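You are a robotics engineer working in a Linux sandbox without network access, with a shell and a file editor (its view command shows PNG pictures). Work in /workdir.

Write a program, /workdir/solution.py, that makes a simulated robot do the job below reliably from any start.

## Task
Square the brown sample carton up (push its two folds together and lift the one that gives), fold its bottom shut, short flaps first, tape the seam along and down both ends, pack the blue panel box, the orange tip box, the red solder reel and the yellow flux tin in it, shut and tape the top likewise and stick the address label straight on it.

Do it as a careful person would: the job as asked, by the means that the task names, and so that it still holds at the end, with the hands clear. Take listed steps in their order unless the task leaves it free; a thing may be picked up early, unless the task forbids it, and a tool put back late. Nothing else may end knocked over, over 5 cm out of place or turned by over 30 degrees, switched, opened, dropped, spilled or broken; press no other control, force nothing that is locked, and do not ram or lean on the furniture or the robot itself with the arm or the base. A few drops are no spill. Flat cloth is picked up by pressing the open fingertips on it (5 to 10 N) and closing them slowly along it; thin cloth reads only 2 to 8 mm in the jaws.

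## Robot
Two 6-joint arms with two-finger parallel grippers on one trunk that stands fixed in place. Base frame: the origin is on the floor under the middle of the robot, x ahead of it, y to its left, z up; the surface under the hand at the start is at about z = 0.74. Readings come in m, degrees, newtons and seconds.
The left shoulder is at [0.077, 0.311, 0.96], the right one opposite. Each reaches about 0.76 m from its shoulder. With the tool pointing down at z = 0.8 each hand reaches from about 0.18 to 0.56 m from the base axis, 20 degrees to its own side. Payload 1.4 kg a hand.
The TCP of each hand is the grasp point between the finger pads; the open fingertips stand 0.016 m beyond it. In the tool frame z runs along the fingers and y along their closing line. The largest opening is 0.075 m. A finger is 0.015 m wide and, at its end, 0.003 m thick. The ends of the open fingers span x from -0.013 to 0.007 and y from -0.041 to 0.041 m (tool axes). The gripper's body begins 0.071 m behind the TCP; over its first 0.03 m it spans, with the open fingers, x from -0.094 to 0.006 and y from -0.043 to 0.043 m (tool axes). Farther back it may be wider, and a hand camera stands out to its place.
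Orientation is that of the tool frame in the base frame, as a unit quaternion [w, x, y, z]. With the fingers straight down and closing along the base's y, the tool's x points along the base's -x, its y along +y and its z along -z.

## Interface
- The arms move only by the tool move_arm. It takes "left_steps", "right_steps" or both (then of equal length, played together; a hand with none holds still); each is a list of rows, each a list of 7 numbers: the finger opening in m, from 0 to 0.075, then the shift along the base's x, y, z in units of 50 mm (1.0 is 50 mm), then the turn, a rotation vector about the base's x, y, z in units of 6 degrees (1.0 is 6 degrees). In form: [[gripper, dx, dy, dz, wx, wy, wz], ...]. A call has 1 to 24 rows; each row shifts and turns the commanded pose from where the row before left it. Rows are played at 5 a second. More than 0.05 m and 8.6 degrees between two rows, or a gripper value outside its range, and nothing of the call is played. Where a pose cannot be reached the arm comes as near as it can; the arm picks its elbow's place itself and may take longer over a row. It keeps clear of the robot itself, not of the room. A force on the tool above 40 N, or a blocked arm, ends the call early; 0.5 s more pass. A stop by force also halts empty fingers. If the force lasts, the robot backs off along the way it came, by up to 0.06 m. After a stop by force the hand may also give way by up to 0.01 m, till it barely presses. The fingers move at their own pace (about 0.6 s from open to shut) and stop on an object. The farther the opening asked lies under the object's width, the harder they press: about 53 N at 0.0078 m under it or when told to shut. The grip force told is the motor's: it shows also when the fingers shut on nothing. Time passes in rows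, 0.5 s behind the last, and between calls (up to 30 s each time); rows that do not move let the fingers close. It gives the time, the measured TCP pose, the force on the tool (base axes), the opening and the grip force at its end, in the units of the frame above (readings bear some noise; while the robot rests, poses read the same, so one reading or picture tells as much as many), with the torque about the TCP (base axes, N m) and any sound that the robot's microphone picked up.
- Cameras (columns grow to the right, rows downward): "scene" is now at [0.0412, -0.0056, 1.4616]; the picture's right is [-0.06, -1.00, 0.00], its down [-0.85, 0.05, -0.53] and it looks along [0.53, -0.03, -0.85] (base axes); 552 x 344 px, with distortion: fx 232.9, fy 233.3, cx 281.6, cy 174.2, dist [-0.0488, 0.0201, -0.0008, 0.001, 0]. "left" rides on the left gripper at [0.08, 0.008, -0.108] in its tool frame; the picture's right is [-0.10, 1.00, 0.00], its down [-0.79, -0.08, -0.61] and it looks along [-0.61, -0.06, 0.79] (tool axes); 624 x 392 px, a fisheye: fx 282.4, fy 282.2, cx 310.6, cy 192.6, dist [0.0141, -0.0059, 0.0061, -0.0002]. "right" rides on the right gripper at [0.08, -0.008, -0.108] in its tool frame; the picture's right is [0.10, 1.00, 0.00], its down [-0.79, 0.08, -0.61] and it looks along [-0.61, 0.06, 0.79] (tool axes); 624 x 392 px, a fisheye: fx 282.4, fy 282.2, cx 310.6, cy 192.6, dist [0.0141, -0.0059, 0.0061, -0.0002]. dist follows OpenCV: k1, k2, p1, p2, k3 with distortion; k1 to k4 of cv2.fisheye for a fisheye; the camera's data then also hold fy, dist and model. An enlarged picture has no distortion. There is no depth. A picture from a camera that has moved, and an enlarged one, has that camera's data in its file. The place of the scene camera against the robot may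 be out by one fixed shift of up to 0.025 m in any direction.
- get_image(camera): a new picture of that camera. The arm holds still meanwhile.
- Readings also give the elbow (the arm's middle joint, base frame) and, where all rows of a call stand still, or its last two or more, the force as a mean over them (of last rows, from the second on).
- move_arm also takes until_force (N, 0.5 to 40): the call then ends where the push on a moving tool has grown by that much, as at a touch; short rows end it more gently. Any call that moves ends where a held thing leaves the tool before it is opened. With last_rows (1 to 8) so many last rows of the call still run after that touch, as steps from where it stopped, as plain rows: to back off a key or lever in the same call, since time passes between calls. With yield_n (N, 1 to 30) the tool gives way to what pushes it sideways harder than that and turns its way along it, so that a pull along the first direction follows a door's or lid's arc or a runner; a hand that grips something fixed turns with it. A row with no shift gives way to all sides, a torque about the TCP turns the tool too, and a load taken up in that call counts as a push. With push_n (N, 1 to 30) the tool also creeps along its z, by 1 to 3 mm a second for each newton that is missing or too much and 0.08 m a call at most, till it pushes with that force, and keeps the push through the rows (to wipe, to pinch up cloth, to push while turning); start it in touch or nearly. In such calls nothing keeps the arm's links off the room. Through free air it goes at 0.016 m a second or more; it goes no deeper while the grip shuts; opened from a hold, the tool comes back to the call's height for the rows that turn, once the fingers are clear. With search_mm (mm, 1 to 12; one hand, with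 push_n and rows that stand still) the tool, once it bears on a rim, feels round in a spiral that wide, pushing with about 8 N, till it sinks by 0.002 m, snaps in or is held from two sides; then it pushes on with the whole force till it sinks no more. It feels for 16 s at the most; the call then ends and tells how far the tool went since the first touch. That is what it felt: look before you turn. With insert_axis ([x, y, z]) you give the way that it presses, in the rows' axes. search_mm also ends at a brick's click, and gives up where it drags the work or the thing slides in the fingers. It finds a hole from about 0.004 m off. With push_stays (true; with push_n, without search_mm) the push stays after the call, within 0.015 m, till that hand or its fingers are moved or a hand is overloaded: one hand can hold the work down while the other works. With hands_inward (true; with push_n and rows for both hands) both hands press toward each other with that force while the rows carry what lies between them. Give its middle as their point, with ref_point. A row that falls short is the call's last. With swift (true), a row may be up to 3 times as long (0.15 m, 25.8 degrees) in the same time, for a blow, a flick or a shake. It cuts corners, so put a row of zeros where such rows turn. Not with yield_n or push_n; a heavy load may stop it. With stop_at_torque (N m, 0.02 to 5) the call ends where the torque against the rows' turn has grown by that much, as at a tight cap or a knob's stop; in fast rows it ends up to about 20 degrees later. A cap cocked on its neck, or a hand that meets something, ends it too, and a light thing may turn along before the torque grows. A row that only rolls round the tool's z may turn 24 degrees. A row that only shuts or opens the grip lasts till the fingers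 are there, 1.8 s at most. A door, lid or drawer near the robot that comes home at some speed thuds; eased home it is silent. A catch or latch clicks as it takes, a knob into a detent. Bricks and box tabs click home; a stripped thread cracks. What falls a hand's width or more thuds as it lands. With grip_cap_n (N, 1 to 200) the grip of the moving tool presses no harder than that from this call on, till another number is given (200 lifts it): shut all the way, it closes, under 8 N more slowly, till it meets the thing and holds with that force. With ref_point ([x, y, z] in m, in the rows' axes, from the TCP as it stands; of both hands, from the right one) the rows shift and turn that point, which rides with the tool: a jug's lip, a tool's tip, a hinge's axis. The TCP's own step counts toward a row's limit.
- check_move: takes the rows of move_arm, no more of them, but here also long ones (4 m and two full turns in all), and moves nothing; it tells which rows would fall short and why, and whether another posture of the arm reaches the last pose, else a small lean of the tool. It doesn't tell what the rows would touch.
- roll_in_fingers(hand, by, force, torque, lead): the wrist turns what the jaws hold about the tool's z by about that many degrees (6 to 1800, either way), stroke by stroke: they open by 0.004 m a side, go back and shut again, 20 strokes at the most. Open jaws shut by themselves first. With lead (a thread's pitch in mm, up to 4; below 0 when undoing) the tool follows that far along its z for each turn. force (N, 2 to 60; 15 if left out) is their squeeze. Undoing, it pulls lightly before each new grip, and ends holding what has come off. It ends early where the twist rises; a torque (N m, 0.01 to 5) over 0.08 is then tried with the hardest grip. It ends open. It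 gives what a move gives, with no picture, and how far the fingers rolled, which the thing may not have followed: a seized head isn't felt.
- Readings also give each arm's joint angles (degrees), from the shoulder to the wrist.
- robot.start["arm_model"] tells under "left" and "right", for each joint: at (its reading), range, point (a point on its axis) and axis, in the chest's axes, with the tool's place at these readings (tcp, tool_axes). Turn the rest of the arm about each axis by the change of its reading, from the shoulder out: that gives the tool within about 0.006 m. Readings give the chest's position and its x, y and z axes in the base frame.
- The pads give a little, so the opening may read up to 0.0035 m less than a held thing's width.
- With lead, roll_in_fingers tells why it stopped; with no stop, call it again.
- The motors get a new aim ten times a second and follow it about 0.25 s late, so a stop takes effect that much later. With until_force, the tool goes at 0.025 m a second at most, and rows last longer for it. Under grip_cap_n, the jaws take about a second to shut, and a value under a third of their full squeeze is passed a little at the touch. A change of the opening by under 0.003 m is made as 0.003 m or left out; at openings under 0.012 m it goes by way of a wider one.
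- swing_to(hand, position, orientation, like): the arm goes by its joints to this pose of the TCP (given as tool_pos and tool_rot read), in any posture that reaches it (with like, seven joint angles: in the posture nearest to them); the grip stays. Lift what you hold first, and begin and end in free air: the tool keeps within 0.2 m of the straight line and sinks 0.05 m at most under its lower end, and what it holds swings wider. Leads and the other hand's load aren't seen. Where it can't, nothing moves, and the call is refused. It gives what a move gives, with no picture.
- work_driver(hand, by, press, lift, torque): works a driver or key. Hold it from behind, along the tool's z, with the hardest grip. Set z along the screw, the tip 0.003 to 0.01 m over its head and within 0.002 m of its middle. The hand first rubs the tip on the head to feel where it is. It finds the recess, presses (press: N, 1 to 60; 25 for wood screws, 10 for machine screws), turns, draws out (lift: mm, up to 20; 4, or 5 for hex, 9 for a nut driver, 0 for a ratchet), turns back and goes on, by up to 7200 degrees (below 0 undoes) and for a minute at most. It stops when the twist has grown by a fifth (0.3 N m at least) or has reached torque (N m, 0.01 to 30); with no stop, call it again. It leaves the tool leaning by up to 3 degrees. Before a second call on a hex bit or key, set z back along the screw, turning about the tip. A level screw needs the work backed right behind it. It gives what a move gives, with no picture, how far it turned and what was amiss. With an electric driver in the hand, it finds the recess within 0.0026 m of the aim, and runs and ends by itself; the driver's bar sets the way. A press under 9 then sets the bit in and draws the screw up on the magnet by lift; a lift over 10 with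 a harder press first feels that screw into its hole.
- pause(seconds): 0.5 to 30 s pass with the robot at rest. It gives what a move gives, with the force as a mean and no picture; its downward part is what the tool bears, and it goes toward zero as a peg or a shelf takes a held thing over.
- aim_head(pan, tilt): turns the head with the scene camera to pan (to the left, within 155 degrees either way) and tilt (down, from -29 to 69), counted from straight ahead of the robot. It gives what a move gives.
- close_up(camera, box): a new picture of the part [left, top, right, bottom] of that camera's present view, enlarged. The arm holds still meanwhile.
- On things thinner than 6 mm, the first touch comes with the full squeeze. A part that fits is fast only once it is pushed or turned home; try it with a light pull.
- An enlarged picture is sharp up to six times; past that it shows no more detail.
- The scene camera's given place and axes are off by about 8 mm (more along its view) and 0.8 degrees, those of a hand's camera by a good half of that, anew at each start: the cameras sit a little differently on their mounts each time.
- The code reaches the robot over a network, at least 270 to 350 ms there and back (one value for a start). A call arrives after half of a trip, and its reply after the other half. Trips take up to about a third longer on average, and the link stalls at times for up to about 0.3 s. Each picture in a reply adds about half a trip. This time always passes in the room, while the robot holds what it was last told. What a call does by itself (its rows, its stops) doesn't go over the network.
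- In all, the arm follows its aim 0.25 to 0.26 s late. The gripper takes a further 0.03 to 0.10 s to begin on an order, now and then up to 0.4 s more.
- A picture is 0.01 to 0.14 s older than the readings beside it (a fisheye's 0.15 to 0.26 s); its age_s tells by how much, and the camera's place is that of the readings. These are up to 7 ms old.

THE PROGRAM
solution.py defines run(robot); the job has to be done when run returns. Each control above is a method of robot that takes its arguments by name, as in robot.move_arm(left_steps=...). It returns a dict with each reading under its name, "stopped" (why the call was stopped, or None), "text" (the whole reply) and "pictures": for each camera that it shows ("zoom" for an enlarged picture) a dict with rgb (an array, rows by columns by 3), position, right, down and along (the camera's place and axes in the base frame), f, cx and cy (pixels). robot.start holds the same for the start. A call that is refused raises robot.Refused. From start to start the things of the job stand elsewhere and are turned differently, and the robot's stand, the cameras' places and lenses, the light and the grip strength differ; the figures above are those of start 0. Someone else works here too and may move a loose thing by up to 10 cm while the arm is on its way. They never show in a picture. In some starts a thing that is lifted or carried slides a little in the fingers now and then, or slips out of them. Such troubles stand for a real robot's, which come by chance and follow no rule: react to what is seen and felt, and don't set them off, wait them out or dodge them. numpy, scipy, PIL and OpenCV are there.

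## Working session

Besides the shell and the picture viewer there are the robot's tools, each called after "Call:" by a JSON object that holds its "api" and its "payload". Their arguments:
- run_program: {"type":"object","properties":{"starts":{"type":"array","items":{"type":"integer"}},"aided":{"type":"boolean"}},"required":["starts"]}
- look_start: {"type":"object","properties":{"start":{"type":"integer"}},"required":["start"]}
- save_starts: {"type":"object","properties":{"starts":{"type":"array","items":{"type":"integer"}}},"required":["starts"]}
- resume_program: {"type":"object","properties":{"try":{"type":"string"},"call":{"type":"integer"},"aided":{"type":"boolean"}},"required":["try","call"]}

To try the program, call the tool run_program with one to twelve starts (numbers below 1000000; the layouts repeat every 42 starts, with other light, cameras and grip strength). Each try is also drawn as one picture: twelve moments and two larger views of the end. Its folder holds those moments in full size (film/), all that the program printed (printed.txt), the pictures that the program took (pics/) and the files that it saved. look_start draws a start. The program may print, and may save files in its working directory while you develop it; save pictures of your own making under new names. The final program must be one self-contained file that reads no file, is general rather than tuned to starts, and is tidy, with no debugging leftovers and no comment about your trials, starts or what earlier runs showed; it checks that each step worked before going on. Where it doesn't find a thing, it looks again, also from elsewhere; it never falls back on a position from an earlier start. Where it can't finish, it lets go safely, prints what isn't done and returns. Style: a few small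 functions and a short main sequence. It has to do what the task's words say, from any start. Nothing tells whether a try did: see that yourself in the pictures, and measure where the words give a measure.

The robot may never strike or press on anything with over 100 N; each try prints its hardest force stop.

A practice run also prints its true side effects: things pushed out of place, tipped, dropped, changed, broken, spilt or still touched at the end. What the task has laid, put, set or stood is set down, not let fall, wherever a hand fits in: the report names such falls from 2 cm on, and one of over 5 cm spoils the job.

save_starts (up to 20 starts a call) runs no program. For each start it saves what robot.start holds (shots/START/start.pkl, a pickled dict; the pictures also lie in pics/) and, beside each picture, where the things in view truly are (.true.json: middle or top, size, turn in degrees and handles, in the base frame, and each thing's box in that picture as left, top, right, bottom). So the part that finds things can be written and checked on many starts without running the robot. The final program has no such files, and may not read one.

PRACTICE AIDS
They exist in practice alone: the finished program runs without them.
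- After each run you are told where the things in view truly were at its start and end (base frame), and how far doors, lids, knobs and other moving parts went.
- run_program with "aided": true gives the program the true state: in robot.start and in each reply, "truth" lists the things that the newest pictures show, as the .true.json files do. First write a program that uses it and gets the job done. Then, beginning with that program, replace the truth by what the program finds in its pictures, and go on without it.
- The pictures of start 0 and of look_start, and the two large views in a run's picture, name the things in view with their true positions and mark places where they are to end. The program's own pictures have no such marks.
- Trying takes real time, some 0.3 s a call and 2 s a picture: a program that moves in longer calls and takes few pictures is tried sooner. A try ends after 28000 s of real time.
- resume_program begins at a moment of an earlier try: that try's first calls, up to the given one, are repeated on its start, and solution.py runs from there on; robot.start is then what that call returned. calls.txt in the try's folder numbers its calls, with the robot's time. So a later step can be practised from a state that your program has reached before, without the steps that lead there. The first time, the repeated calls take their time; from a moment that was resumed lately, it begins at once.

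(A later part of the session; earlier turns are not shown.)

Call:
{"api": "run_program", "payload": {"starts": [0,2,3,6,7,8,9,12], "aided": true}}

```text
start 0: the program ran to its end; ended at 1229 s after 610 calls; force stops 0; side effects: so carton right is still touched; so solder is still touched; so panels was dropped, not set down; picture: runs/102_start0/film.png
truly, at the start (base frame, m): brown sample carton middle [0.383, 0.045, 0.742], turned -84.0 degrees; blue panel box middle [0.605, 0.133, 0.759], turned -42.0 degrees; brown sample carton inside top [0.341, 0.041, 0.818], turned -84.0 degrees; orange tip box middle [0.675, -0.425, 0.752], turned 100.0 degrees; red solder reel middle [0.546, 0.259, 0.756], turned 84.0 degrees; yellow flux tin middle [0.498, -0.507, 0.755], turned 174.0 degrees; address label middle [0.324, 0.3, 0.815], turned -103.0 degrees; label feeder middle [0.356, 0.293, 0.777], turned -103.0 degrees; red tape gun middle [0.419, -0.306, 0.769], turned 10.0 degrees; brown sample carton right bottom flap middle [0.32, -0.148, 0.744], turned to -0.0 degrees (shut 90.0, open 0.0); brown sample carton back bottom flap middle [0.313, -0.113, 0.751], turned to 0.0 degrees (shut 90.0, open 0.0); brown sample carton right wall middle [0.402, -0.139, 0.744], turned to 2.0 degrees (shut 90.0, open 0.0)
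truly, at the end (base frame, m): brown sample carton middle [0.284, -0.203, 0.854], turned 112.0 degrees; blue panel box middle [0.42, -0.224, 0.759], turned -55.0 degrees; orange tip box middle [0.675, -0.425, 0.752], turned 100.0 degrees; red solder reel middle [0.345, -0.257, 0.992], turned 9.0 degrees; yellow flux tin middle [0.498, -0.507, 0.755], turned 174.0 degrees; address label middle [0.324, 0.3, 0.815], turned -103.0 degrees; brown sample carton right wall middle [0.285, -0.28, 0.965], turned to 90.0 degrees (shut 90.0, open 0.0); brown sample carton right top flap middle [0.203, -0.28, 0.965], turned to 1.0 degrees (shut 90.0, open 0.0); brown sample carton front bottom flap middle [0.333, -0.24, 0.854], turned to 89.7 degrees (shut 90.0, open 0.0); brown sample carton back bottom flap middle [0.334, -0.318, 0.853], turned to 89.5 degrees (shut 90.0, open 0.0); brown sample carton back wall middle [0.286, -0.356, 0.853], turned to 90.0 degrees (shut 90.0, open 0.0); brown sample carton back top flap middle [0.2, -0.357, 0.853], turned to 1.3 degrees (shut 90.0, open 0.0); brown sample carton front top flap middle [0.198, -0.204, 0.854], turned to 1.2 degrees (shut 90.0, open 0.0); brown sample carton left wall middle [0.285, -0.28, 0.742], turned to 90.0 degrees (shut 90.0, open 0.0); red tape gun middle [0.281, -0.525, 0.769], turned 44.0 degrees; brown sample carton left top flap middle [0.203, -0.281, 0.743], turned to 1.2 degrees (shut 90.0, open 0.0)
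truly, parts that move: brown sample carton right bottom flap turns from 90 (shut) to 0 (open) degrees: -0 at the start, -0 to 147.6 on the way, 89.7 at the end; brown sample carton back bottom flap turns from 90 (shut) to 0 (open) degrees: 0 at the start, -3.8 to 90.4 on the way, 89.5 at the end; brown sample carton right wall turns from 90 (shut) to 0 (open) degrees: 2 at the start, 2 to 135 on the way, 90 at the end; brown sample carton left bottom flap turns from 90 (shut) to 0 (open) degrees: 0 at the start, 0 to 154.7 on the way, 91.6 at the end; brown sample carton left wall turns from 90 (shut) to 0 (open) degrees: 2 at the start, 2 to 135 on the way, 90 at the end; brown sample carton back wall turns from 90 (shut) to 0 (open) degrees: 178 at the start, 45 to 178 on the way, 90 at the end; brown sample carton back top flap turns from 90 (shut) to 0 (open) degrees: 0 at the start, 0 to 4.5 on the way, 1.3 at the end; brown sample carton front top flap turns from 90 (shut) to 0 (open) degrees: 0 at the start, -6 to 2.2 on the way, 1.2 at the end
Taping: the right arm was stopped

start 2: the program ran to its end; ended at 437 s after 206 calls; force stops 0; side effects: none; picture: runs/102_start2/film.png
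truly, at the start (base frame, m): blue panel box middle [0.688, 0.23, 0.759], turned 129.0 degrees; brown sample carton inside top [0.448, 0.078, 0.818], turned -108.0 degrees; orange tip box middle [0.605, -0.501, 0.752], turned 126.0 degrees; red solder reel middle [0.488, 0.402, 0.756], turned -18.0 degrees; yellow flux tin middle [0.416, -0.482, 0.755], turned -78.0 degrees; address label middle [0.445, 0.285, 0.815], turned -96.0 degrees; label feeder middle [0.477, 0.282, 0.777], turned -96.0 degrees; brown sample carton left bottom flap middle [0.42, 0.124, 0.748], turned to 0.0 degrees (shut 90.0, open 0.0); brown sample carton front bottom flap middle [0.406, 0.091, 0.742], turned to 0.0 degrees (shut 90.0, open 0.0); brown sample carton back bottom flap middle [0.36, -0.052, 0.751], turned to 0.0 degrees (shut 90.0, open 0.0); brown sample carton left wall middle [0.499, 0.099, 0.748], turned to 2.0 degrees (shut 90.0, open 0.0); brown sample carton back wall middle [0.443, -0.078, 0.751], turned to 178.0 degrees (shut 90.0, open 0.0); brown sample carton left top flap middle [0.577, 0.074, 0.748], turned to 0.0 degrees (shut 90.0, open 0.0); brown sample carton front top flap middle [0.57, 0.039, 0.742], turned to 0.0 degrees (shut 90.0, open 0.0); brown sample carton back top flap middle [0.525, -0.104, 0.751], turned to 0.0 degrees (shut 90.0, open 0.0); red tape gun middle [0.469, -0.306, 0.769], turned 10.0 degrees
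truly, at the end (base frame, m): brown sample carton middle [0.487, -0.159, 0.742], turned -46.0 degrees; blue panel box middle [0.688, 0.23, 0.759], turned 129.0 degrees; brown sample carton inside top [0.457, -0.188, 0.818], turned -46.0 degrees; orange tip box middle [0.605, -0.501, 0.752], turned 126.0 degrees; red solder reel middle [0.488, 0.402, 0.756], turned -18.0 degrees; yellow flux tin middle [0.416, -0.482, 0.755], turned -78.0 degrees; address label middle [0.444, 0.287, 0.815], turned -97.0 degrees; brown sample carton left bottom flap middle [0.376, -0.162, 0.81], turned to 1.6 degrees (shut 90.0, open 0.0); brown sample carton left wall middle [0.435, -0.104, 0.81], turned to 60.8 degrees (shut 90.0, open 0.0); brown sample carton left top flap middle [0.495, -0.048, 0.81], turned to 1.0 degrees (shut 90.0, open 0.0); brown sample carton back bottom flap middle [0.476, -0.271, 0.876], turned to 1.2 degrees (shut 90.0, open 0.0); brown sample carton back wall middle [0.538, -0.211, 0.877], turned to 119.2 degrees (shut 90.0, open 0.0); brown sample carton front bottom flap middle [0.425, -0.219, 0.742], turned to 0.9 degrees (shut 90.0, open 0.0); brown sample carton back top flap middle [0.6, -0.151, 0.876], turned to 1.0 degrees (shut 90.0, open 0.0); red tape gun middle [0.33, -0.407, 0.769], turned 41.0 degrees; brown sample carton front top flap middle [0.55, -0.099, 0.742], turned to 1.0 degrees (shut 90.0, open 0.0)
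truly, parts that move: brown sample carton left bottom flap turns from 90 (shut) to 0 (open) degrees: 0 at the start, -1.9 to 2 on the way, 1.6 at the end; brown sample carton front bottom flap turns from 90 (shut) to 0 (open) degrees: 0 at the start, 0 to 5.5 on the way, 0.9 at the end; brown sample carton back bottom flap turns from 90 (shut) to 0 (open) degrees: 0 at the start, 0 to 5.3 on the way, 1.2 at the end; brown sample carton left wall turns from 90 (shut) to 0 (open) degrees: 2 at the start, 2 to 135 on the way, 60.8 at the end; brown sample carton back wall turns from 90 (shut) to 0 (open) degrees: 178 at the start, 45 to 178 on the way, 119.2 at the end; brown sample carton left top flap turns from 90 (shut) to 0 (open) degrees: 0 at the start, 0 to 1.3 on the way, 1 at the end; brown sample carton front top flap turns from 90 (shut) to 0 (open) degrees: 0 at the start, 0 to 4.8 on the way, 1 at the end; brown sample carton back top flap turns from 90 (shut) to 0 (open) degrees: 0 at the start, 0 to 1.6 on the way, 1 at the end

start 3: the program ran to its end; ended at 1073 s after 512 calls; force stops 0; side effects: none; picture: runs/102_start3/film.png
truly, at the start (base frame, m): blue panel box middle [0.69, 0.201, 0.759], turned 168.0 degrees; brown sample carton inside top [0.418, 0.1, 0.818], turned -90.0 degrees; orange tip box middle [0.687, -0.369, 0.752], turned -111.0 degrees; red solder reel middle [0.642, 0.086, 0.756], turned 136.0 degrees; yellow flux tin middle [0.596, -0.426, 0.755], turned 62.0 degrees; address label middle [0.398, 0.335, 0.815], turned -90.0 degrees; brown sample carton left bottom flap middle [0.378, 0.135, 0.748], turned to 0.0 degrees (shut 90.0, open 0.0); brown sample carton front bottom flap middle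 [0.374, 0.1, 0.742], turned to 0.0 degrees (shut 90.0, open 0.0); brown sample carton left wall middle [0.46, 0.135, 0.748], turned to 2.0 degrees (shut 90.0, open 0.0); label feeder middle [0.431, 0.335, 0.777], turned -90.0 degrees; red tape gun middle [0.469, -0.256, 0.769], turned 10.0 degrees; brown sample carton back bottom flap middle [0.374, -0.05, 0.751], turned to 0.0 degrees (shut 90.0, open 0.0); brown sample carton left top flap middle [0.542, 0.135, 0.748], turned to 0.0 degrees (shut 90.0, open 0.0); brown sample carton right bottom flap middle [0.378, -0.085, 0.744], turned to -0.0 degrees (shut 90.0, open 0.0); brown sample carton back wall middle [0.46, -0.05, 0.751], turned to 178.0 degrees (shut 90.0, open 0.0); brown sample carton front top flap middle [0.546, 0.1, 0.742], turned to 0.0 degrees (shut 90.0, open 0.0)
truly, at the end (base frame, m): brown sample carton middle [0.316, -0.031, 0.79], turned 90.0 degrees; blue panel box middle [0.423, -0.031, 0.764], turned 92.0 degrees; brown sample carton inside top [0.393, -0.031, 0.748], turned 90.0 degrees; orange tip box middle [0.687, -0.369, 0.752], turned -111.0 degrees; red solder reel middle [0.642, 0.086, 0.756], turned 136.0 degrees; yellow flux tin middle [0.596, -0.426, 0.755], turned 62.0 degrees; address label middle [0.398, 0.335, 0.815], turned -90.0 degrees; brown sample carton back top flap middle [0.47, -0.026, 0.876], turned to -0.1 degrees (shut 90.0, open 0.0); brown sample carton back wall middle [0.47, -0.026, 0.79], turned to 91.9 degrees (shut 90.0, open 0.0); brown sample carton right top flap middle [0.392, 0.108, 0.863], turned to -40.9 degrees (shut 90.0, open 0.0); brown sample carton right wall middle [0.393, 0.083, 0.79], turned to 88.1 degrees (shut 90.0, open 0.0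); brown sample carton right bottom flap middle [0.394, 0.045, 0.746], turned to 89.7 degrees (shut 90.0, open 0.0); brown sample carton back bottom flap middle [0.432, -0.026, 0.742], turned to 90.0 degrees (shut 90.0, open 0.0); red tape gun middle [0.316, -0.466, 0.769], turned 59.0 degrees; leaflet middle [0.859, 0.005, 0.873], turned -90.0 degrees; label feeder middle [0.431, 0.335, 0.777], turned -90.0 degrees
truly, parts that move: brown sample carton left bottom flap turns from 90 (shut) to 0 (open) degrees: 0 at the start, 0 to 148.8 on the way, 89.7 at the end; brown sample carton front bottom flap turns from 90 (shut) to 0 (open) degrees: 0 at the start, -0.3 to 90.3 on the way, 89.9 at the end; brown sample carton left wall turns from 90 (shut) to 0 (open) degrees: 2 at the start, 2 to 135 on the way, 88.1 at the end; brown sample carton back bottom flap turns from 90 (shut) to 0 (open) degrees: 0 at the start, -1.7 to 90.3 on the way, 90 at the end; brown sample carton left top flap turns from 90 (shut) to 0 (open) degrees: 0 at the start, -70.3 to 12.8 on the way, -40.4 at the end; brown sample carton right bottom flap turns from 90 (shut) to 0 (open) degrees: -0 at the start, -0 to 142.7 on the way, 89.7 at the end; brown sample carton back wall turns from 90 (shut) to 0 (open) degrees: 178 at the start, 45 to 178 on the way, 91.9 at the end; brown sample carton front top flap turns from 90 (shut) to 0 (open) degrees: 0 at the start, -2.9 to 2.3 on the way, 0.8 at the end

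start 6: the program ran to its end; ended at 1037 s after 537 calls; force stops 3, the hardest at 45 N; side effects: none; picture: runs/102_start6/film.png
truly, at the start (base frame, m): blue panel box middle [0.586, 0.222, 0.759], turned -166.0 degrees; brown sample carton inside top [0.259, 0.016, 0.82], turned -111.0 degrees; orange tip box middle [0.651, -0.388, 0.752], turned -147.0 degrees; red solder reel middle [0.541, -0.024, 0.756], turned -112.0 degrees; yellow flux tin middle [0.345, -0.474, 0.755], turned -161.0 degrees; address label middle [0.299, 0.355, 0.815], turned -122.0 degrees; brown sample carton left bottom flap middle [0.234, 0.064, 0.75], turned to 0.0 degrees (shut 90.0, open 0.0); brown sample carton left wall middle [0.311, 0.035, 0.751], turned to 2.0 degrees (shut 90.0, open 0.0); brown sample carton front bottom flap middle [0.218, 0.033, 0.743], turned to 0.0 degrees (shut 90.0, open 0.0); brown sample carton left top flap middle [0.388, 0.005, 0.752], turned to 0.0 degrees (shut 90.0, open 0.0); brown sample carton front top flap middle [0.379, -0.029, 0.745], turned to 0.0 degrees (shut 90.0, open 0.0); red tape gun middle [0.369, -0.256, 0.769], turned 10.0 degrees; brown sample carton back bottom flap middle [0.164, -0.107, 0.75], turned to 0.0 degrees (shut 90.0, open 0.0); brown sample carton back wall middle [0.245, -0.138, 0.751], turned to 178.0 degrees (shut 90.0, open 0.0); label feeder middle [0.327, 0.338, 0.777], turned -122.0 degrees; brown sample carton back top flap middle [0.326, -0.169, 0.751], turned to 0.1 degrees (shut 90.0, open 0.0)
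truly, at the end (base frame, m): brown sample carton middle [0.379, -0.041, 0.742], turned 87.0 degrees; blue panel box middle [0.586, 0.222, 0.759], turned -166.0 degrees; brown sample carton inside top [0.421, -0.043, 0.818], turned 87.0 degrees; orange tip box middle [0.651, -0.388, 0.752], turned -147.0 degrees; red solder reel middle [0.541, -0.024, 0.756], turned -112.0 degrees; yellow flux tin middle [0.345, -0.474, 0.755], turned -161.0 degrees; address label middle [0.299, 0.355, 0.815], turned -122.0 degrees; brown sample carton right top flap middle [0.303, 0.078, 0.818], turned to 1.2 degrees (shut 90.0, open 0.0); brown sample carton right wall middle [0.385, 0.074, 0.819], turned to 87.5 degrees (shut 90.0, open 0.0); brown sample carton left top flap middle [0.29, -0.144, 0.819], turned to 1.2 degrees (shut 90.0, open 0.0); brown sample carton left wall middle [0.372, -0.149, 0.819], turned to 87.5 degrees (shut 90.0, open 0.0); brown sample carton back top flap middle [0.293, -0.03, 0.895], turned to 0.8 degrees (shut 90.0, open 0.0); brown sample carton back wall middle [0.379, -0.034, 0.895], turned to 92.5 degrees (shut 90.0, open 0.0); brown sample carton left bottom flap middle [0.419, -0.114, 0.817], turned to 89.7 degrees (shut 90.0, open 0.0); label feeder middle [0.327, 0.338, 0.777], turned -122.0 degrees; brown sample carton back bottom flap middle [0.428, -0.037, 0.857], turned to 89.2 degrees (shut 90.0, open 0.0)
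truly, parts that move: brown sample carton left bottom flap turns from 90 (shut) to 0 (open) degrees: 0 at the start, 0 to 145.9 on the way, 89.7 at the end; brown sample carton left wall turns from 90 (shut) to 0 (open) degrees: 2 at the start, 2 to 135 on the way, 87.5 at the end; brown sample carton front bottom flap turns from 90 (shut) to 0 (open) degrees: 0 at the start, -0.6 to 90.3 on the way, 89.7 at the end; brown sample carton left top flap turns from 90 (shut) to 0 (open) degrees: 0 at the start, 0 to 2.5 on the way, 1.2 at the end; brown sample carton front top flap turns from 90 (shut) to 0 (open) degrees: 0 at the start, -0.3 to 2.6 on the way, 0.6 at the end; brown sample carton back bottom flap turns from 90 (shut) to 0 (open) degrees: 0 at the start, -3.5 to 90.2 on the way, 89.2 at the end; brown sample carton back wall turns from 90 (shut) to 0 (open) degrees: 178 at the start, 45 to 178 on the way, 92.5 at the end; brown sample carton back top flap turns from 90 (shut) to 0 (open) degrees: 0.1 at the start, -0 to 5.6 on the way, 0.8 at the end

start 7: the program ran to its end; ended at 1336 s after 649 calls; force stops 0; side effects: none; picture: runs/102_start7/film.png
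truly, at the start (base frame, m): blue panel box middle [0.608, -0.023, 0.759], turned -2.0 degrees; brown sample carton inside top [0.368, 0.0, 0.818], turned -90.0 degrees; orange tip box middle [0.598, -0.509, 0.752], turned 11.0 degrees; red solder reel middle [0.534, 0.273, 0.756], turned 178.0 degrees; yellow flux tin middle [0.427, -0.537, 0.755], turned 127.0 degrees; address label middle [0.348, 0.235, 0.815], turned -90.0 degrees; brown sample carton left bottom flap middle [0.328, 0.035, 0.748], turned to 0.0 degrees (shut 90.0, open 0.0); label feeder middle [0.381, 0.235, 0.777], turned -90.0 degrees; brown sample carton left wall middle [0.41, 0.035, 0.748], turned to 2.0 degrees (shut 90.0, open 0.0); brown sample carton front bottom flap middle [0.324, 0.0, 0.742], turned to 0.0 degrees (shut 90.0, open 0.0); brown sample carton left top flap middle [0.492, 0.035, 0.748], turned to 0.0 degrees (shut 90.0, open 0.0); red tape gun middle [0.419, -0.356, 0.769], turned 10.0 degrees; brown sample carton front top flap middle [0.496, 0.0, 0.742], turned to 0.0 degrees (shut 90.0, open 0.0); brown sample carton back bottom flap middle [0.324, -0.15, 0.751], turned to 0.0 degrees (shut 90.0, open 0.0); brown sample carton back wall middle [0.41, -0.15, 0.751], turned to 178.0 degrees (shut 90.0, open 0.0); brown sample carton right bottom flap middle [0.327, -0.185, 0.744], turned to -0.0 degrees (shut 90.0, open 0.0)
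truly, at the end (base frame, m): brown sample carton middle [0.331, -0.195, 0.854], turned -146.0 degrees; blue panel box middle [0.477, -0.151, 0.763], turned -134.0 degrees; orange tip box middle [0.598, -0.509, 0.752], turned 11.0 degrees; red solder reel middle [0.251, -0.34, 0.765], turned 121.0 degrees; yellow flux tin middle [0.427, -0.537, 0.755], turned 127.0 degrees; address label middle [0.348, 0.235, 0.815], turned -90.0 degrees; brown sample carton right bottom flap middle [0.287, -0.274, 0.927], turned to 95.2 degrees (shut 90.0, open 0.0); brown sample carton right wall middle [0.264, -0.24, 0.965], turned to 87.9 degrees (shut 90.0, open 0.0); brown sample carton back bottom flap middle [0.262, -0.3, 0.855], turned to 89.1 degrees (shut 90.0, open 0.0); brown sample carton back wall middle [0.203, -0.281, 0.853], turned to 92.1 degrees (shut 90.0, open 0.0); brown sample carton front bottom flap middle [0.326, -0.257, 0.852], turned to 89.9 degrees (shut 90.0, open 0.0); brown sample carton right top flap middle [0.218, -0.172, 0.964], turned to 1.4 degrees (shut 90.0, open 0.0); red tape gun middle [0.277, -0.484, 0.769], turned 56.0 degrees; brown sample carton back top flap middle [0.172, -0.203, 0.854], turned to 27.6 degrees (shut 90.0, open 0.0); brown sample carton left wall middle [0.27, -0.236, 0.742], turned to 87.9 degrees (shut 90.0, open 0.0); brown sample carton front top flap middle [0.282, -0.124, 0.854], turned to 1.1 degrees (shut 90.0, open 0.0)
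truly, parts that move: brown sample carton left bottom flap turns from 90 (shut) to 0 (open) degrees: 0 at the start, 0 to 149.6 on the way, 89.7 at the end; brown sample carton left wall turns from 90 (shut) to 0 (open) degrees: 2 at the start, 2 to 135 on the way, 87.9 at the end; brown sample carton front bottom flap turns from 90 (shut) to 0 (open) degrees: 0 at the start, 0 to 90.3 on the way, 89.9 at the end; brown sample carton left top flap turns from 90 (shut) to 0 (open) degrees: 0 at the start, 0 to 2.3 on the way, 1.1 at the end; brown sample carton front top flap turns from 90 (shut) to 0 (open) degrees: 0 at the start, -0.2 to 5.5 on the way, 1.1 at the end; brown sample carton back bottom flap turns from 90 (shut) to 0 (open) degrees: 0 at the start, -4.1 to 90.6 on the way, 89.1 at the end; brown sample carton back wall turns from 90 (shut) to 0 (open) degrees: 178 at the start, 45 to 178 on the way, 92.1 at the end; brown sample carton right bottom flap turns from 90 (shut) to 0 (open) degrees: -0 at the start, -0.3 to 160.5 on the way, 95.2 at the end

start 8: the program ran to its end; ended at 393 s after 199 calls; force stops 0; side effects: none; picture: runs/102_start8/film.png
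truly, at the start (base frame, m): blue panel box middle [0.54, 0.332, 0.759], turned -57.0 degrees; brown sample carton inside top [0.267, 0.156, 0.818], turned -106.0 degrees; orange tip box middle [0.258, -0.423, 0.752], turned -114.0 degrees; red solder reel middle [0.389, 0.353, 0.756], turned -101.0 degrees; yellow flux tin middle [0.466, -0.479, 0.755], turned 55.0 degrees; address label middle [0.235, 0.345, 0.815], turned -88.0 degrees; brown sample carton left wall middle [0.317, 0.178, 0.748], turned to 2.0 degrees (shut 90.0, open 0.0); red tape gun middle [0.319, -0.256, 0.769], turned 10.0 degrees; label feeder middle [0.268, 0.346, 0.777], turned -88.0 degrees; brown sample carton left bottom flap middle [0.237, 0.201, 0.748], turned to 0.0 degrees (shut 90.0, open 0.0); brown sample carton left top flap middle [0.396, 0.156, 0.748], turned to 0.0 degrees (shut 90.0, open 0.0); brown sample carton front bottom flap middle [0.224, 0.168, 0.742], turned to 0.0 degrees (shut 90.0, open 0.0); brown sample carton front top flap middle [0.39, 0.121, 0.742], turned to 0.0 degrees (shut 90.0, open 0.0); brown sample carton back wall middle [0.266, 0.0, 0.751], turned to 178.0 degrees (shut 90.0, open 0.0); brown sample carton back bottom flap middle [0.183, 0.024, 0.751], turned to 0.0 degrees (shut 90.0, open 0.0); brown sample carton back top flap middle [0.349, -0.023, 0.751], turned to 0.0 degrees (shut 90.0, open 0.0)
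truly, at the end (base frame, m): brown sample carton middle [0.311, -0.149, 0.864], turned 20.0 degrees; blue panel box middle [0.54, 0.332, 0.759], turned -57.0 degrees; brown sample carton inside top [0.285, -0.077, 0.906], turned 20.0 degrees; orange tip box middle [0.258, -0.423, 0.752], turned -114.0 degrees; red solder reel middle [0.389, 0.353, 0.756], turned -101.0 degrees; yellow flux tin middle [0.466, -0.479, 0.755], turned 55.0 degrees; address label middle [0.235, 0.345, 0.815], turned -88.0 degrees; brown sample carton back bottom flap middle [0.383, -0.015, 0.95], turned to 0.5 degrees (shut 90.0, open 0.0); brown sample carton back wall middle [0.383, -0.015, 0.864], turned to 139.3 degrees (shut 90.0, open 0.0); brown sample carton right bottom flap middle [0.452, -0.045, 0.946], turned to 0.2 degrees (shut 90.0, open 0.0); brown sample carton front bottom flap middle [0.311, -0.148, 0.95], turned to 1.4 degrees (shut 90.0, open 0.0); brown sample carton right wall middle [0.452, -0.045, 0.864], turned to 40.7 degrees (shut 90.0, open 0.0); brown sample carton back top flap middle [0.383, -0.015, 0.778], turned to 0.9 degrees (shut 90.0, open 0.0); brown sample carton right top flap middle [0.452, -0.045, 0.782], turned to -0.0 degrees (shut 90.0, open 0.0); brown sample carton front top flap middle [0.311, -0.149, 0.778], turned to 0.1 degrees (shut 90.0, open 0.0); brown sample carton left bottom flap middle [0.242, -0.118, 0.946], turned to -1.3 degrees (shut 90.0, open 0.0)
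truly, parts that move: brown sample carton left wall turns from 90 (shut) to 0 (open) degrees: 2 at the start, 2 to 135 on the way, 40.7 at the end; brown sample carton left bottom flap turns from 90 (shut) to 0 (open) degrees: 0 at the start, -1.8 to 5.7 on the way, -1.3 at the end; brown sample carton left top flap turns from 90 (shut) to 0 (open) degrees: 0 at the start, 0 to 0.3 on the way, 0.3 at the end; brown sample carton front bottom flap turns from 90 (shut) to 0 (open) degrees: 0 at the start, -1.4 to 2.4 on the way, 1.4 at the end; brown sample carton front top flap turns from 90 (shut) to 0 (open) degrees: 0 at the start, -0.9 to 1.4 on the way, 0.1 at the end; brown sample carton back wall turns from 90 (shut) to 0 (open) degrees: 178 at the start, 45 to 178 on the way, 139.3 at the end; brown sample carton back bottom flap turns from 90 (shut) to 0 (open) degrees: 0 at the start, -1.4 to 1.2 on the way, 0.5 at the end; brown sample carton back top flap turns from 90 (shut) to 0 (open) degrees: 0 at the start, -4.1 to 0.9 on the way, 0.9 at the end

start 9: the program ran to its end; ended at 551 s after 287 calls; force stops 0; side effects: so carton is still touched; picture: runs/102_start9/film.png
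truly, at the start (base frame, m): blue panel box middle [0.586, 0.061, 0.759], turned -110.0 degrees; brown sample carton inside top [0.368, 0.05, 0.818], turned -90.0 degrees; orange tip box middle [0.47, -0.479, 0.752], turned -31.0 degrees; red solder reel middle [0.484, 0.419, 0.756], turned 13.0 degrees; yellow flux tin middle [0.362, -0.455, 0.755], turned -89.0 degrees; address label middle [0.348, 0.285, 0.815], turned -90.0 degrees; brown sample carton left bottom flap middle [0.328, 0.085, 0.748], turned to 0.0 degrees (shut 90.0, open 0.0); brown sample carton front bottom flap middle [0.324, 0.05, 0.742], turned to 0.0 degrees (shut 90.0, open 0.0); red tape gun middle [0.419, -0.306, 0.769], turned 10.0 degrees; brown sample carton left wall middle [0.41, 0.085, 0.748], turned to 2.0 degrees (shut 90.0, open 0.0); label feeder middle [0.381, 0.285, 0.777], turned -90.0 degrees; brown sample carton back bottom flap middle [0.324, -0.1, 0.751], turned to 0.0 degrees (shut 90.0, open 0.0); brown sample carton left top flap middle [0.492, 0.085, 0.748], turned to 0.0 degrees (shut 90.0, open 0.0); brown sample carton front top flap middle [0.496, 0.05, 0.742], turned to 0.0 degrees (shut 90.0, open 0.0); brown sample carton back wall middle [0.41, -0.1, 0.751], turned to 178.0 degrees (shut 90.0, open 0.0); brown sample carton right bottom flap middle [0.328, -0.135, 0.744], turned to -0.0 degrees (shut 90.0, open 0.0)
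truly, at the end (base frame, m): brown sample carton middle [0.256, -0.085, 0.8], turned -2.0 degrees; blue panel box middle [0.571, 0.257, 0.759], turned -90.0 degrees; brown sample carton inside top [0.295, -0.128, 0.865], turned -2.0 degrees; orange tip box middle [0.47, -0.479, 0.752], turned -31.0 degrees; red solder reel middle [0.484, 0.419, 0.756], turned 13.0 degrees; yellow flux tin middle [0.362, -0.455, 0.755], turned -89.0 degrees; address label middle [0.348, 0.285, 0.815], turned -90.0 degrees; brown sample carton back bottom flap middle [0.405, -0.176, 0.805], turned to -0.9 degrees (shut 90.0, open 0.0); brown sample carton back wall middle [0.408, -0.089, 0.805], turned to 147.7 degrees (shut 90.0, open 0.0); brown sample carton left bottom flap middle [0.236, -0.166, 0.861], turned to 1.1 degrees (shut 90.0, open 0.0); brown sample carton right bottom flap middle [0.423, -0.172, 0.743], turned to 0.1 degrees (shut 90.0, open 0.0); brown sample carton front bottom flap middle [0.253, -0.171, 0.8], turned to 0.1 degrees (shut 90.0, open 0.0); brown sample carton back top flap middle [0.412, -0.003, 0.808], turned to -5.3 degrees (shut 90.0, open 0.0); label feeder middle [0.381, 0.285, 0.777], turned -90.0 degrees; brown sample carton left wall middle [0.238, -0.084, 0.862], turned to 32.3 degrees (shut 90.0, open 0.0); brown sample carton left top flap middle [0.241, -0.002, 0.862], turned to -0.0 degrees (shut 90.0, open 0.0)
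truly, parts that move: brown sample carton left bottom flap turns from 90 (shut) to 0 (open) degrees: 0 at the start, 0 to 5.6 on the way, 1.1 at the end; brown sample carton front bottom flap turns from 90 (shut) to 0 (open) degrees: 0 at the start, -5.1 to 0.2 on the way, 0.1 at the end; brown sample carton left wall turns from 90 (shut) to 0 (open) degrees: 2 at the start, 2 to 135 on the way, 32.3 at the end; brown sample carton back bottom flap turns from 90 (shut) to 0 (open) degrees: 0 at the start, -6.2 to 0 on the way, -0.9 at the end; brown sample carton left top flap turns from 90 (shut) to 0 (open) degrees: 0 at the start, 0 to 0 on the way, -0 at the end; brown sample carton front top flap turns from 90 (shut) to 0 (open) degrees: 0 at the start, -0.9 to 4.5 on the way, 1.1 at the end; brown sample carton back wall turns from 90 (shut) to 0 (open) degrees: 178 at the start, 45 to 178 on the way, 147.7 at the end; brown sample carton right bottom flap turns from 90 (shut) to 0 (open) degrees: -0 at the start, -0.1 to 5.6 on the way, 0.1 at the end

start 12: the program ran to its end; ended at 901 s after 481 calls; force stops 2, the hardest at 40 N; side effects: none; picture: runs/102_start12/film.png
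truly, at the start (base frame, m): brown sample carton middle [0.431, 0.034, 0.742], turned -100.0 degrees; blue panel box middle [0.435, 0.209, 0.759], turned 14.0 degrees; brown sample carton inside top [0.389, 0.041, 0.818], turned -100.0 degrees; orange tip box middle [0.538, -0.502, 0.752], turned -149.0 degrees; red solder reel middle [0.443, 0.361, 0.756], turned 28.0 degrees; yellow flux tin middle [0.625, -0.233, 0.755], turned -123.0 degrees; address label middle [0.238, 0.247, 0.815], turned -80.0 degrees; red tape gun middle [0.369, -0.306, 0.769], turned 10.0 degrees; label feeder middle [0.271, 0.253, 0.777], turned -80.0 degrees; brown sample carton right bottom flap middle [0.318, -0.134, 0.744], turned to -0.0 degrees (shut 90.0, open 0.0); brown sample carton right wall middle [0.4, -0.148, 0.744], turned to 2.0 degrees (shut 90.0, open 0.0); brown sample carton back bottom flap middle [0.32, -0.099, 0.751], turned to 0.0 degrees (shut 90.0, open 0.0); brown sample carton back wall middle [0.405, -0.114, 0.751], turned to 178.0 degrees (shut 90.0, open 0.0); brown sample carton back top flap middle [0.491, -0.128, 0.751], turned to 0.0 degrees (shut 90.0, open 0.0)
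truly, at the end (base frame, m): brown sample carton middle [0.332, -0.077, 0.864], turned -37.0 degrees; blue panel box middle [0.435, 0.209, 0.759], turned 14.0 degrees; brown sample carton inside top [0.378, -0.015, 0.906], turned -37.0 degrees; orange tip box middle [0.538, -0.502, 0.752], turned -149.0 degrees; red solder reel middle [0.443, 0.361, 0.756], turned 28.0 degrees; yellow flux tin middle [0.625, -0.233, 0.755], turned -123.0 degrees; address label middle [0.238, 0.247, 0.815], turned -80.0 degrees; label feeder middle [0.271, 0.253, 0.777], turned -80.0 degrees; red tape gun middle [0.426, -0.43, 0.769], turned 100.0 degrees; brown sample carton front bottom flap middle [0.355, -0.046, 0.912], turned to 90.4 degrees (shut 90.0, open 0.0); brown sample carton left wall middle [0.291, 0.05, 0.864], turned to 87.7 degrees (shut 90.0, open 0.0); brown sample carton right bottom flap middle [0.441, -0.06, 0.902], turned to 99.5 degrees (shut 90.0, open 0.0); brown sample carton left bottom flap middle [0.321, 0.026, 0.907], turned to 91.2 degrees (shut 90.0, open 0.0); brown sample carton front top flap middle [0.333, -0.076, 0.778], turned to 1.1 degrees (shut 90.0, open 0.0); brown sample carton right wall middle [0.47, -0.084, 0.864], turned to 87.7 degrees (shut 90.0, open 0.0); brown sample carton left top flap middle [0.291, 0.05, 0.782], turned to -0.0 degrees (shut 90.0, open 0.0)
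truly, parts that move: brown sample carton right bottom flap turns from 90 (shut) to 0 (open) degrees: -0 at the start, -0 to 164.3 on the way, 99.5 at the end; brown sample carton right wall turns from 90 (shut) to 0 (open) degrees: 2 at the start, 2 to 135 on the way, 87.7 at the end; brown sample carton back bottom flap turns from 90 (shut) to 0 (open) degrees: 0 at the start, -7.4 to 90.5 on the way, 90 at the end; brown sample carton back wall turns from 90 (shut) to 0 (open) degrees: 178 at the start, 45 to 178 on the way, 92.3 at the end; brown sample carton back top flap turns from 90 (shut) to 0 (open) degrees: 0 at the start, 0 to 1.4 on the way, 0.5 at the end; brown sample carton left bottom flap turns from 90 (shut) to 0 (open) degrees: 0 at the start, 0 to 150.4 on the way, 91.2 at the end; brown sample carton front top flap turns from 90 (shut) to 0 (open) degrees: 0 at the start, -0.3 to 1.1 on the way, 1.1 at the end; brown sample carton left top flap turns from 90 (shut) to 0 (open) degrees: 0 at the start, 0 to 0 on the way, -0 at the end
```

```bash
cd /workdir && dev/sum 102
```

```text
runs/102_start0: survey:32 aside:76 square:123 stand:140 short:179 long:231 tape:467 over:506 
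 low comfort grasping -0.43
 low comfort grasping 0.07
 low comfort grasping -2.91
 low comfort grasping -3.92
 low comfort grasping -2.72
 low comfort grasping -1.39
 low comfort grasping -1.29
 low comfort grasping -0.58
 low comfort grasping -0.50
 low comfort grasping -3.85
 low comfort grasping -4.09
 low comfort grasping -4.19
 done = set_down(bench, hand, placing(bench, hand, name, row, bench.find(CARTON)))
 bench.go(way[0])
 arms.travel(hand, stage[hand], obstacles)
<run_path>.Trouble: the left arm was stopped on its way
real 1247 sim 1229 calls 610
runs/102_start12: survey:32 aside:50 square:98 stand:113 short:153 long:197 
 ! 248 ['stopped in row 1 (right hand): the force on the tool passed its limit at 40 N']
 taped False [0, 0, 0, 0, 24, 38, 37, 37, 37, 37, 57]
 ! 354 ['stopped in row 2 (right hand): the force on the tool passed its limit at 40 N']
 taped False [0, 0, 0, 0, 21, 38, 37, 37, 37, 36, 52]
 taped False [0, 0, 0, 0, 28, 38, 37, 36, 37, 37, 56]
 raise Trouble('the seam is not taped')
<run_path>.Trouble: the seam is not taped
#477 t=892 find gun (0.425,-0.423,101,0) m0.02 err -1,7,0
#480 t=900 find carton (0.387,-0.015,-35,64) m0.03 err 6,2,1 tilt 90 fbf=90 lbf=91 lw=87 rbf=99 rw=87
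 taped False [0, 0, 0, 0, 28, 38, 37, 36, 37, 37, 56]
<run_path>.Trouble: the seam is not taped
real 923 sim 900 calls 481
runs/102_start2: survey:32 aside:50 square:143 
 ! 125 ["left hand out of reach: row 7 (row 7: the arm would meet the robot's body; short by 0.013 m and 2.0 degrees)"]
 low comfort stand_up -0.19
 low comfort stand_up -0.19
 low comfort stand_up -0.19
 low comfort stand_up -0.19
 low comfort stand_up -0.19
 low comfort stand_up -0.19
#197 t=424 find carton (0.480,-0.161,-44,74) m0.06 err -1,-2,2 tilt 0 bw=119 lw=61
#206 t=437 find carton (0.486,-0.161,-44,74) m0.07 err -1,-2,2 tilt 0 bw=119 lw=60
<run_path>.Trouble: the carton cannot be stood up
real 406 sim 437 calls 206
runs/102_start3: survey:32 aside:50 square:97 stand:113 short:153 long:202 tape:367 over:404 
 taped True [0, 0, 0, 1, 42, 41, 40, 41, 41, 40, 41]
 taped True [46, 45, 44, 43, 42, 41, 41, 40, 40, 40, 41]
 in carton blue True [10 36 24] yaw 2 tilt 3
#505 t=1058 find reel (0.639,0.086,-90,0) m0.13 err -3,0,0
 no match red solder reel m0.68
 spot, _ = pick(bench, hand, name)
<run_path>.Trouble: the red solder reel cannot be gripped
real 1087 sim 1072 calls 512
runs/102_start6: survey:32 aside:50 square:97 stand:112 short:150 long:194 tape:358 over:405 
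 ! 258 ['heard: rip, snap']
 taped True [0, 0, 0, 3, 42, 41, 40, 39, 38, 37, 41]
 taped True [45, 45, 43, 43, 42, 40, 39, 38, 38, 37, 38]
 low comfort pinched 0.24
 ! 446 ['stopped in row 1 (right hand): the force on the tool passed its limit at 45 N']
 ! 490 ['stopped in row 1 (right hand): the force on the tool passed its limit at 42 N']
 ! 534 ['stopped in row 1 (right hand): the force on the tool passed its limit at 41 N']
#537 t=1036 find carton (0.333,-0.030,-94,6) m0.01 err -45,8,0 tilt 0 bbf=89 bw=92 lbf=89 lw=87 rw=87
 splay(bench)
 fold(bench, -90, plan)
<run_path>.Trouble: the flaps do not fold
real 1025 sim 1036 calls 537
runs/102_start7: survey:32 aside:75 square:200 stand:216 short:256 long:305 tape:479 over:528 
 low comfort grasping -0.16
 low comfort grasping -0.85
 low comfort grasping -0.66
 low comfort grasping -0.97
 low comfort grasping -0.91
 low comfort grasping -1.09
 low comfort grasping -1.35
 low comfort grasping -3.20
 low comfort grasping -2.69
 low comfort grasping -4.10
 low comfort grasping -3.91
 low comfort grasping 0.33
 spot, _ = pick(bench, hand, name)
 bench.find(name)
 s=_find(b,name); t=carton_truth(b) if name==CARTON else true_spot(name,D.fresh); p=b.kinds[name].period
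<run_path>.Trouble: the red solder reel is nowhere to be seen
real 1386 sim 1336 calls 649
runs/102_start8: survey:32 aside:56 square:104 stand:120 
 low comfort pinched -1.64
 bring(bench, yaw, .018 if bench.spots[CARTON].bend > -15 else .08)
 carry(bench, plan)
 near, *path, off, above = bench.approach(CARTON, lambda spot: plan(spot)[0])
<run_path>.Trouble: the carton does not stay in one place
real 414 sim 392 calls 199
runs/102_start9: survey:32 aside:75 square:123 stand:138 
 low comfort grasping -0.21
 low comfort grasping 0.21
 low comfort grasping -3.61
 low comfort grasping -3.63
 low comfort grasping -0.87
 low comfort grasping -0.32
 low comfort grasping -0.07
 low comfort grasping 0.23
 low comfort grasping -4.23
 low comfort grasping -4.23
 low comfort grasping -1.07
 low comfort grasping -0.35
#287 t=551 find carton (0.271,-0.078,-93,68) m0.07 err -60,9,89 tilt 32 btf=-5 bw=147 lw=32 rw=32
 fold(bench, -90, plan)
 bring(bench, yaw, .018 if bench.spots[CARTON].bend > -15 else .08)
<run_path>.Trouble: the carton does not come to its place
real 574 sim 551 calls 287
```

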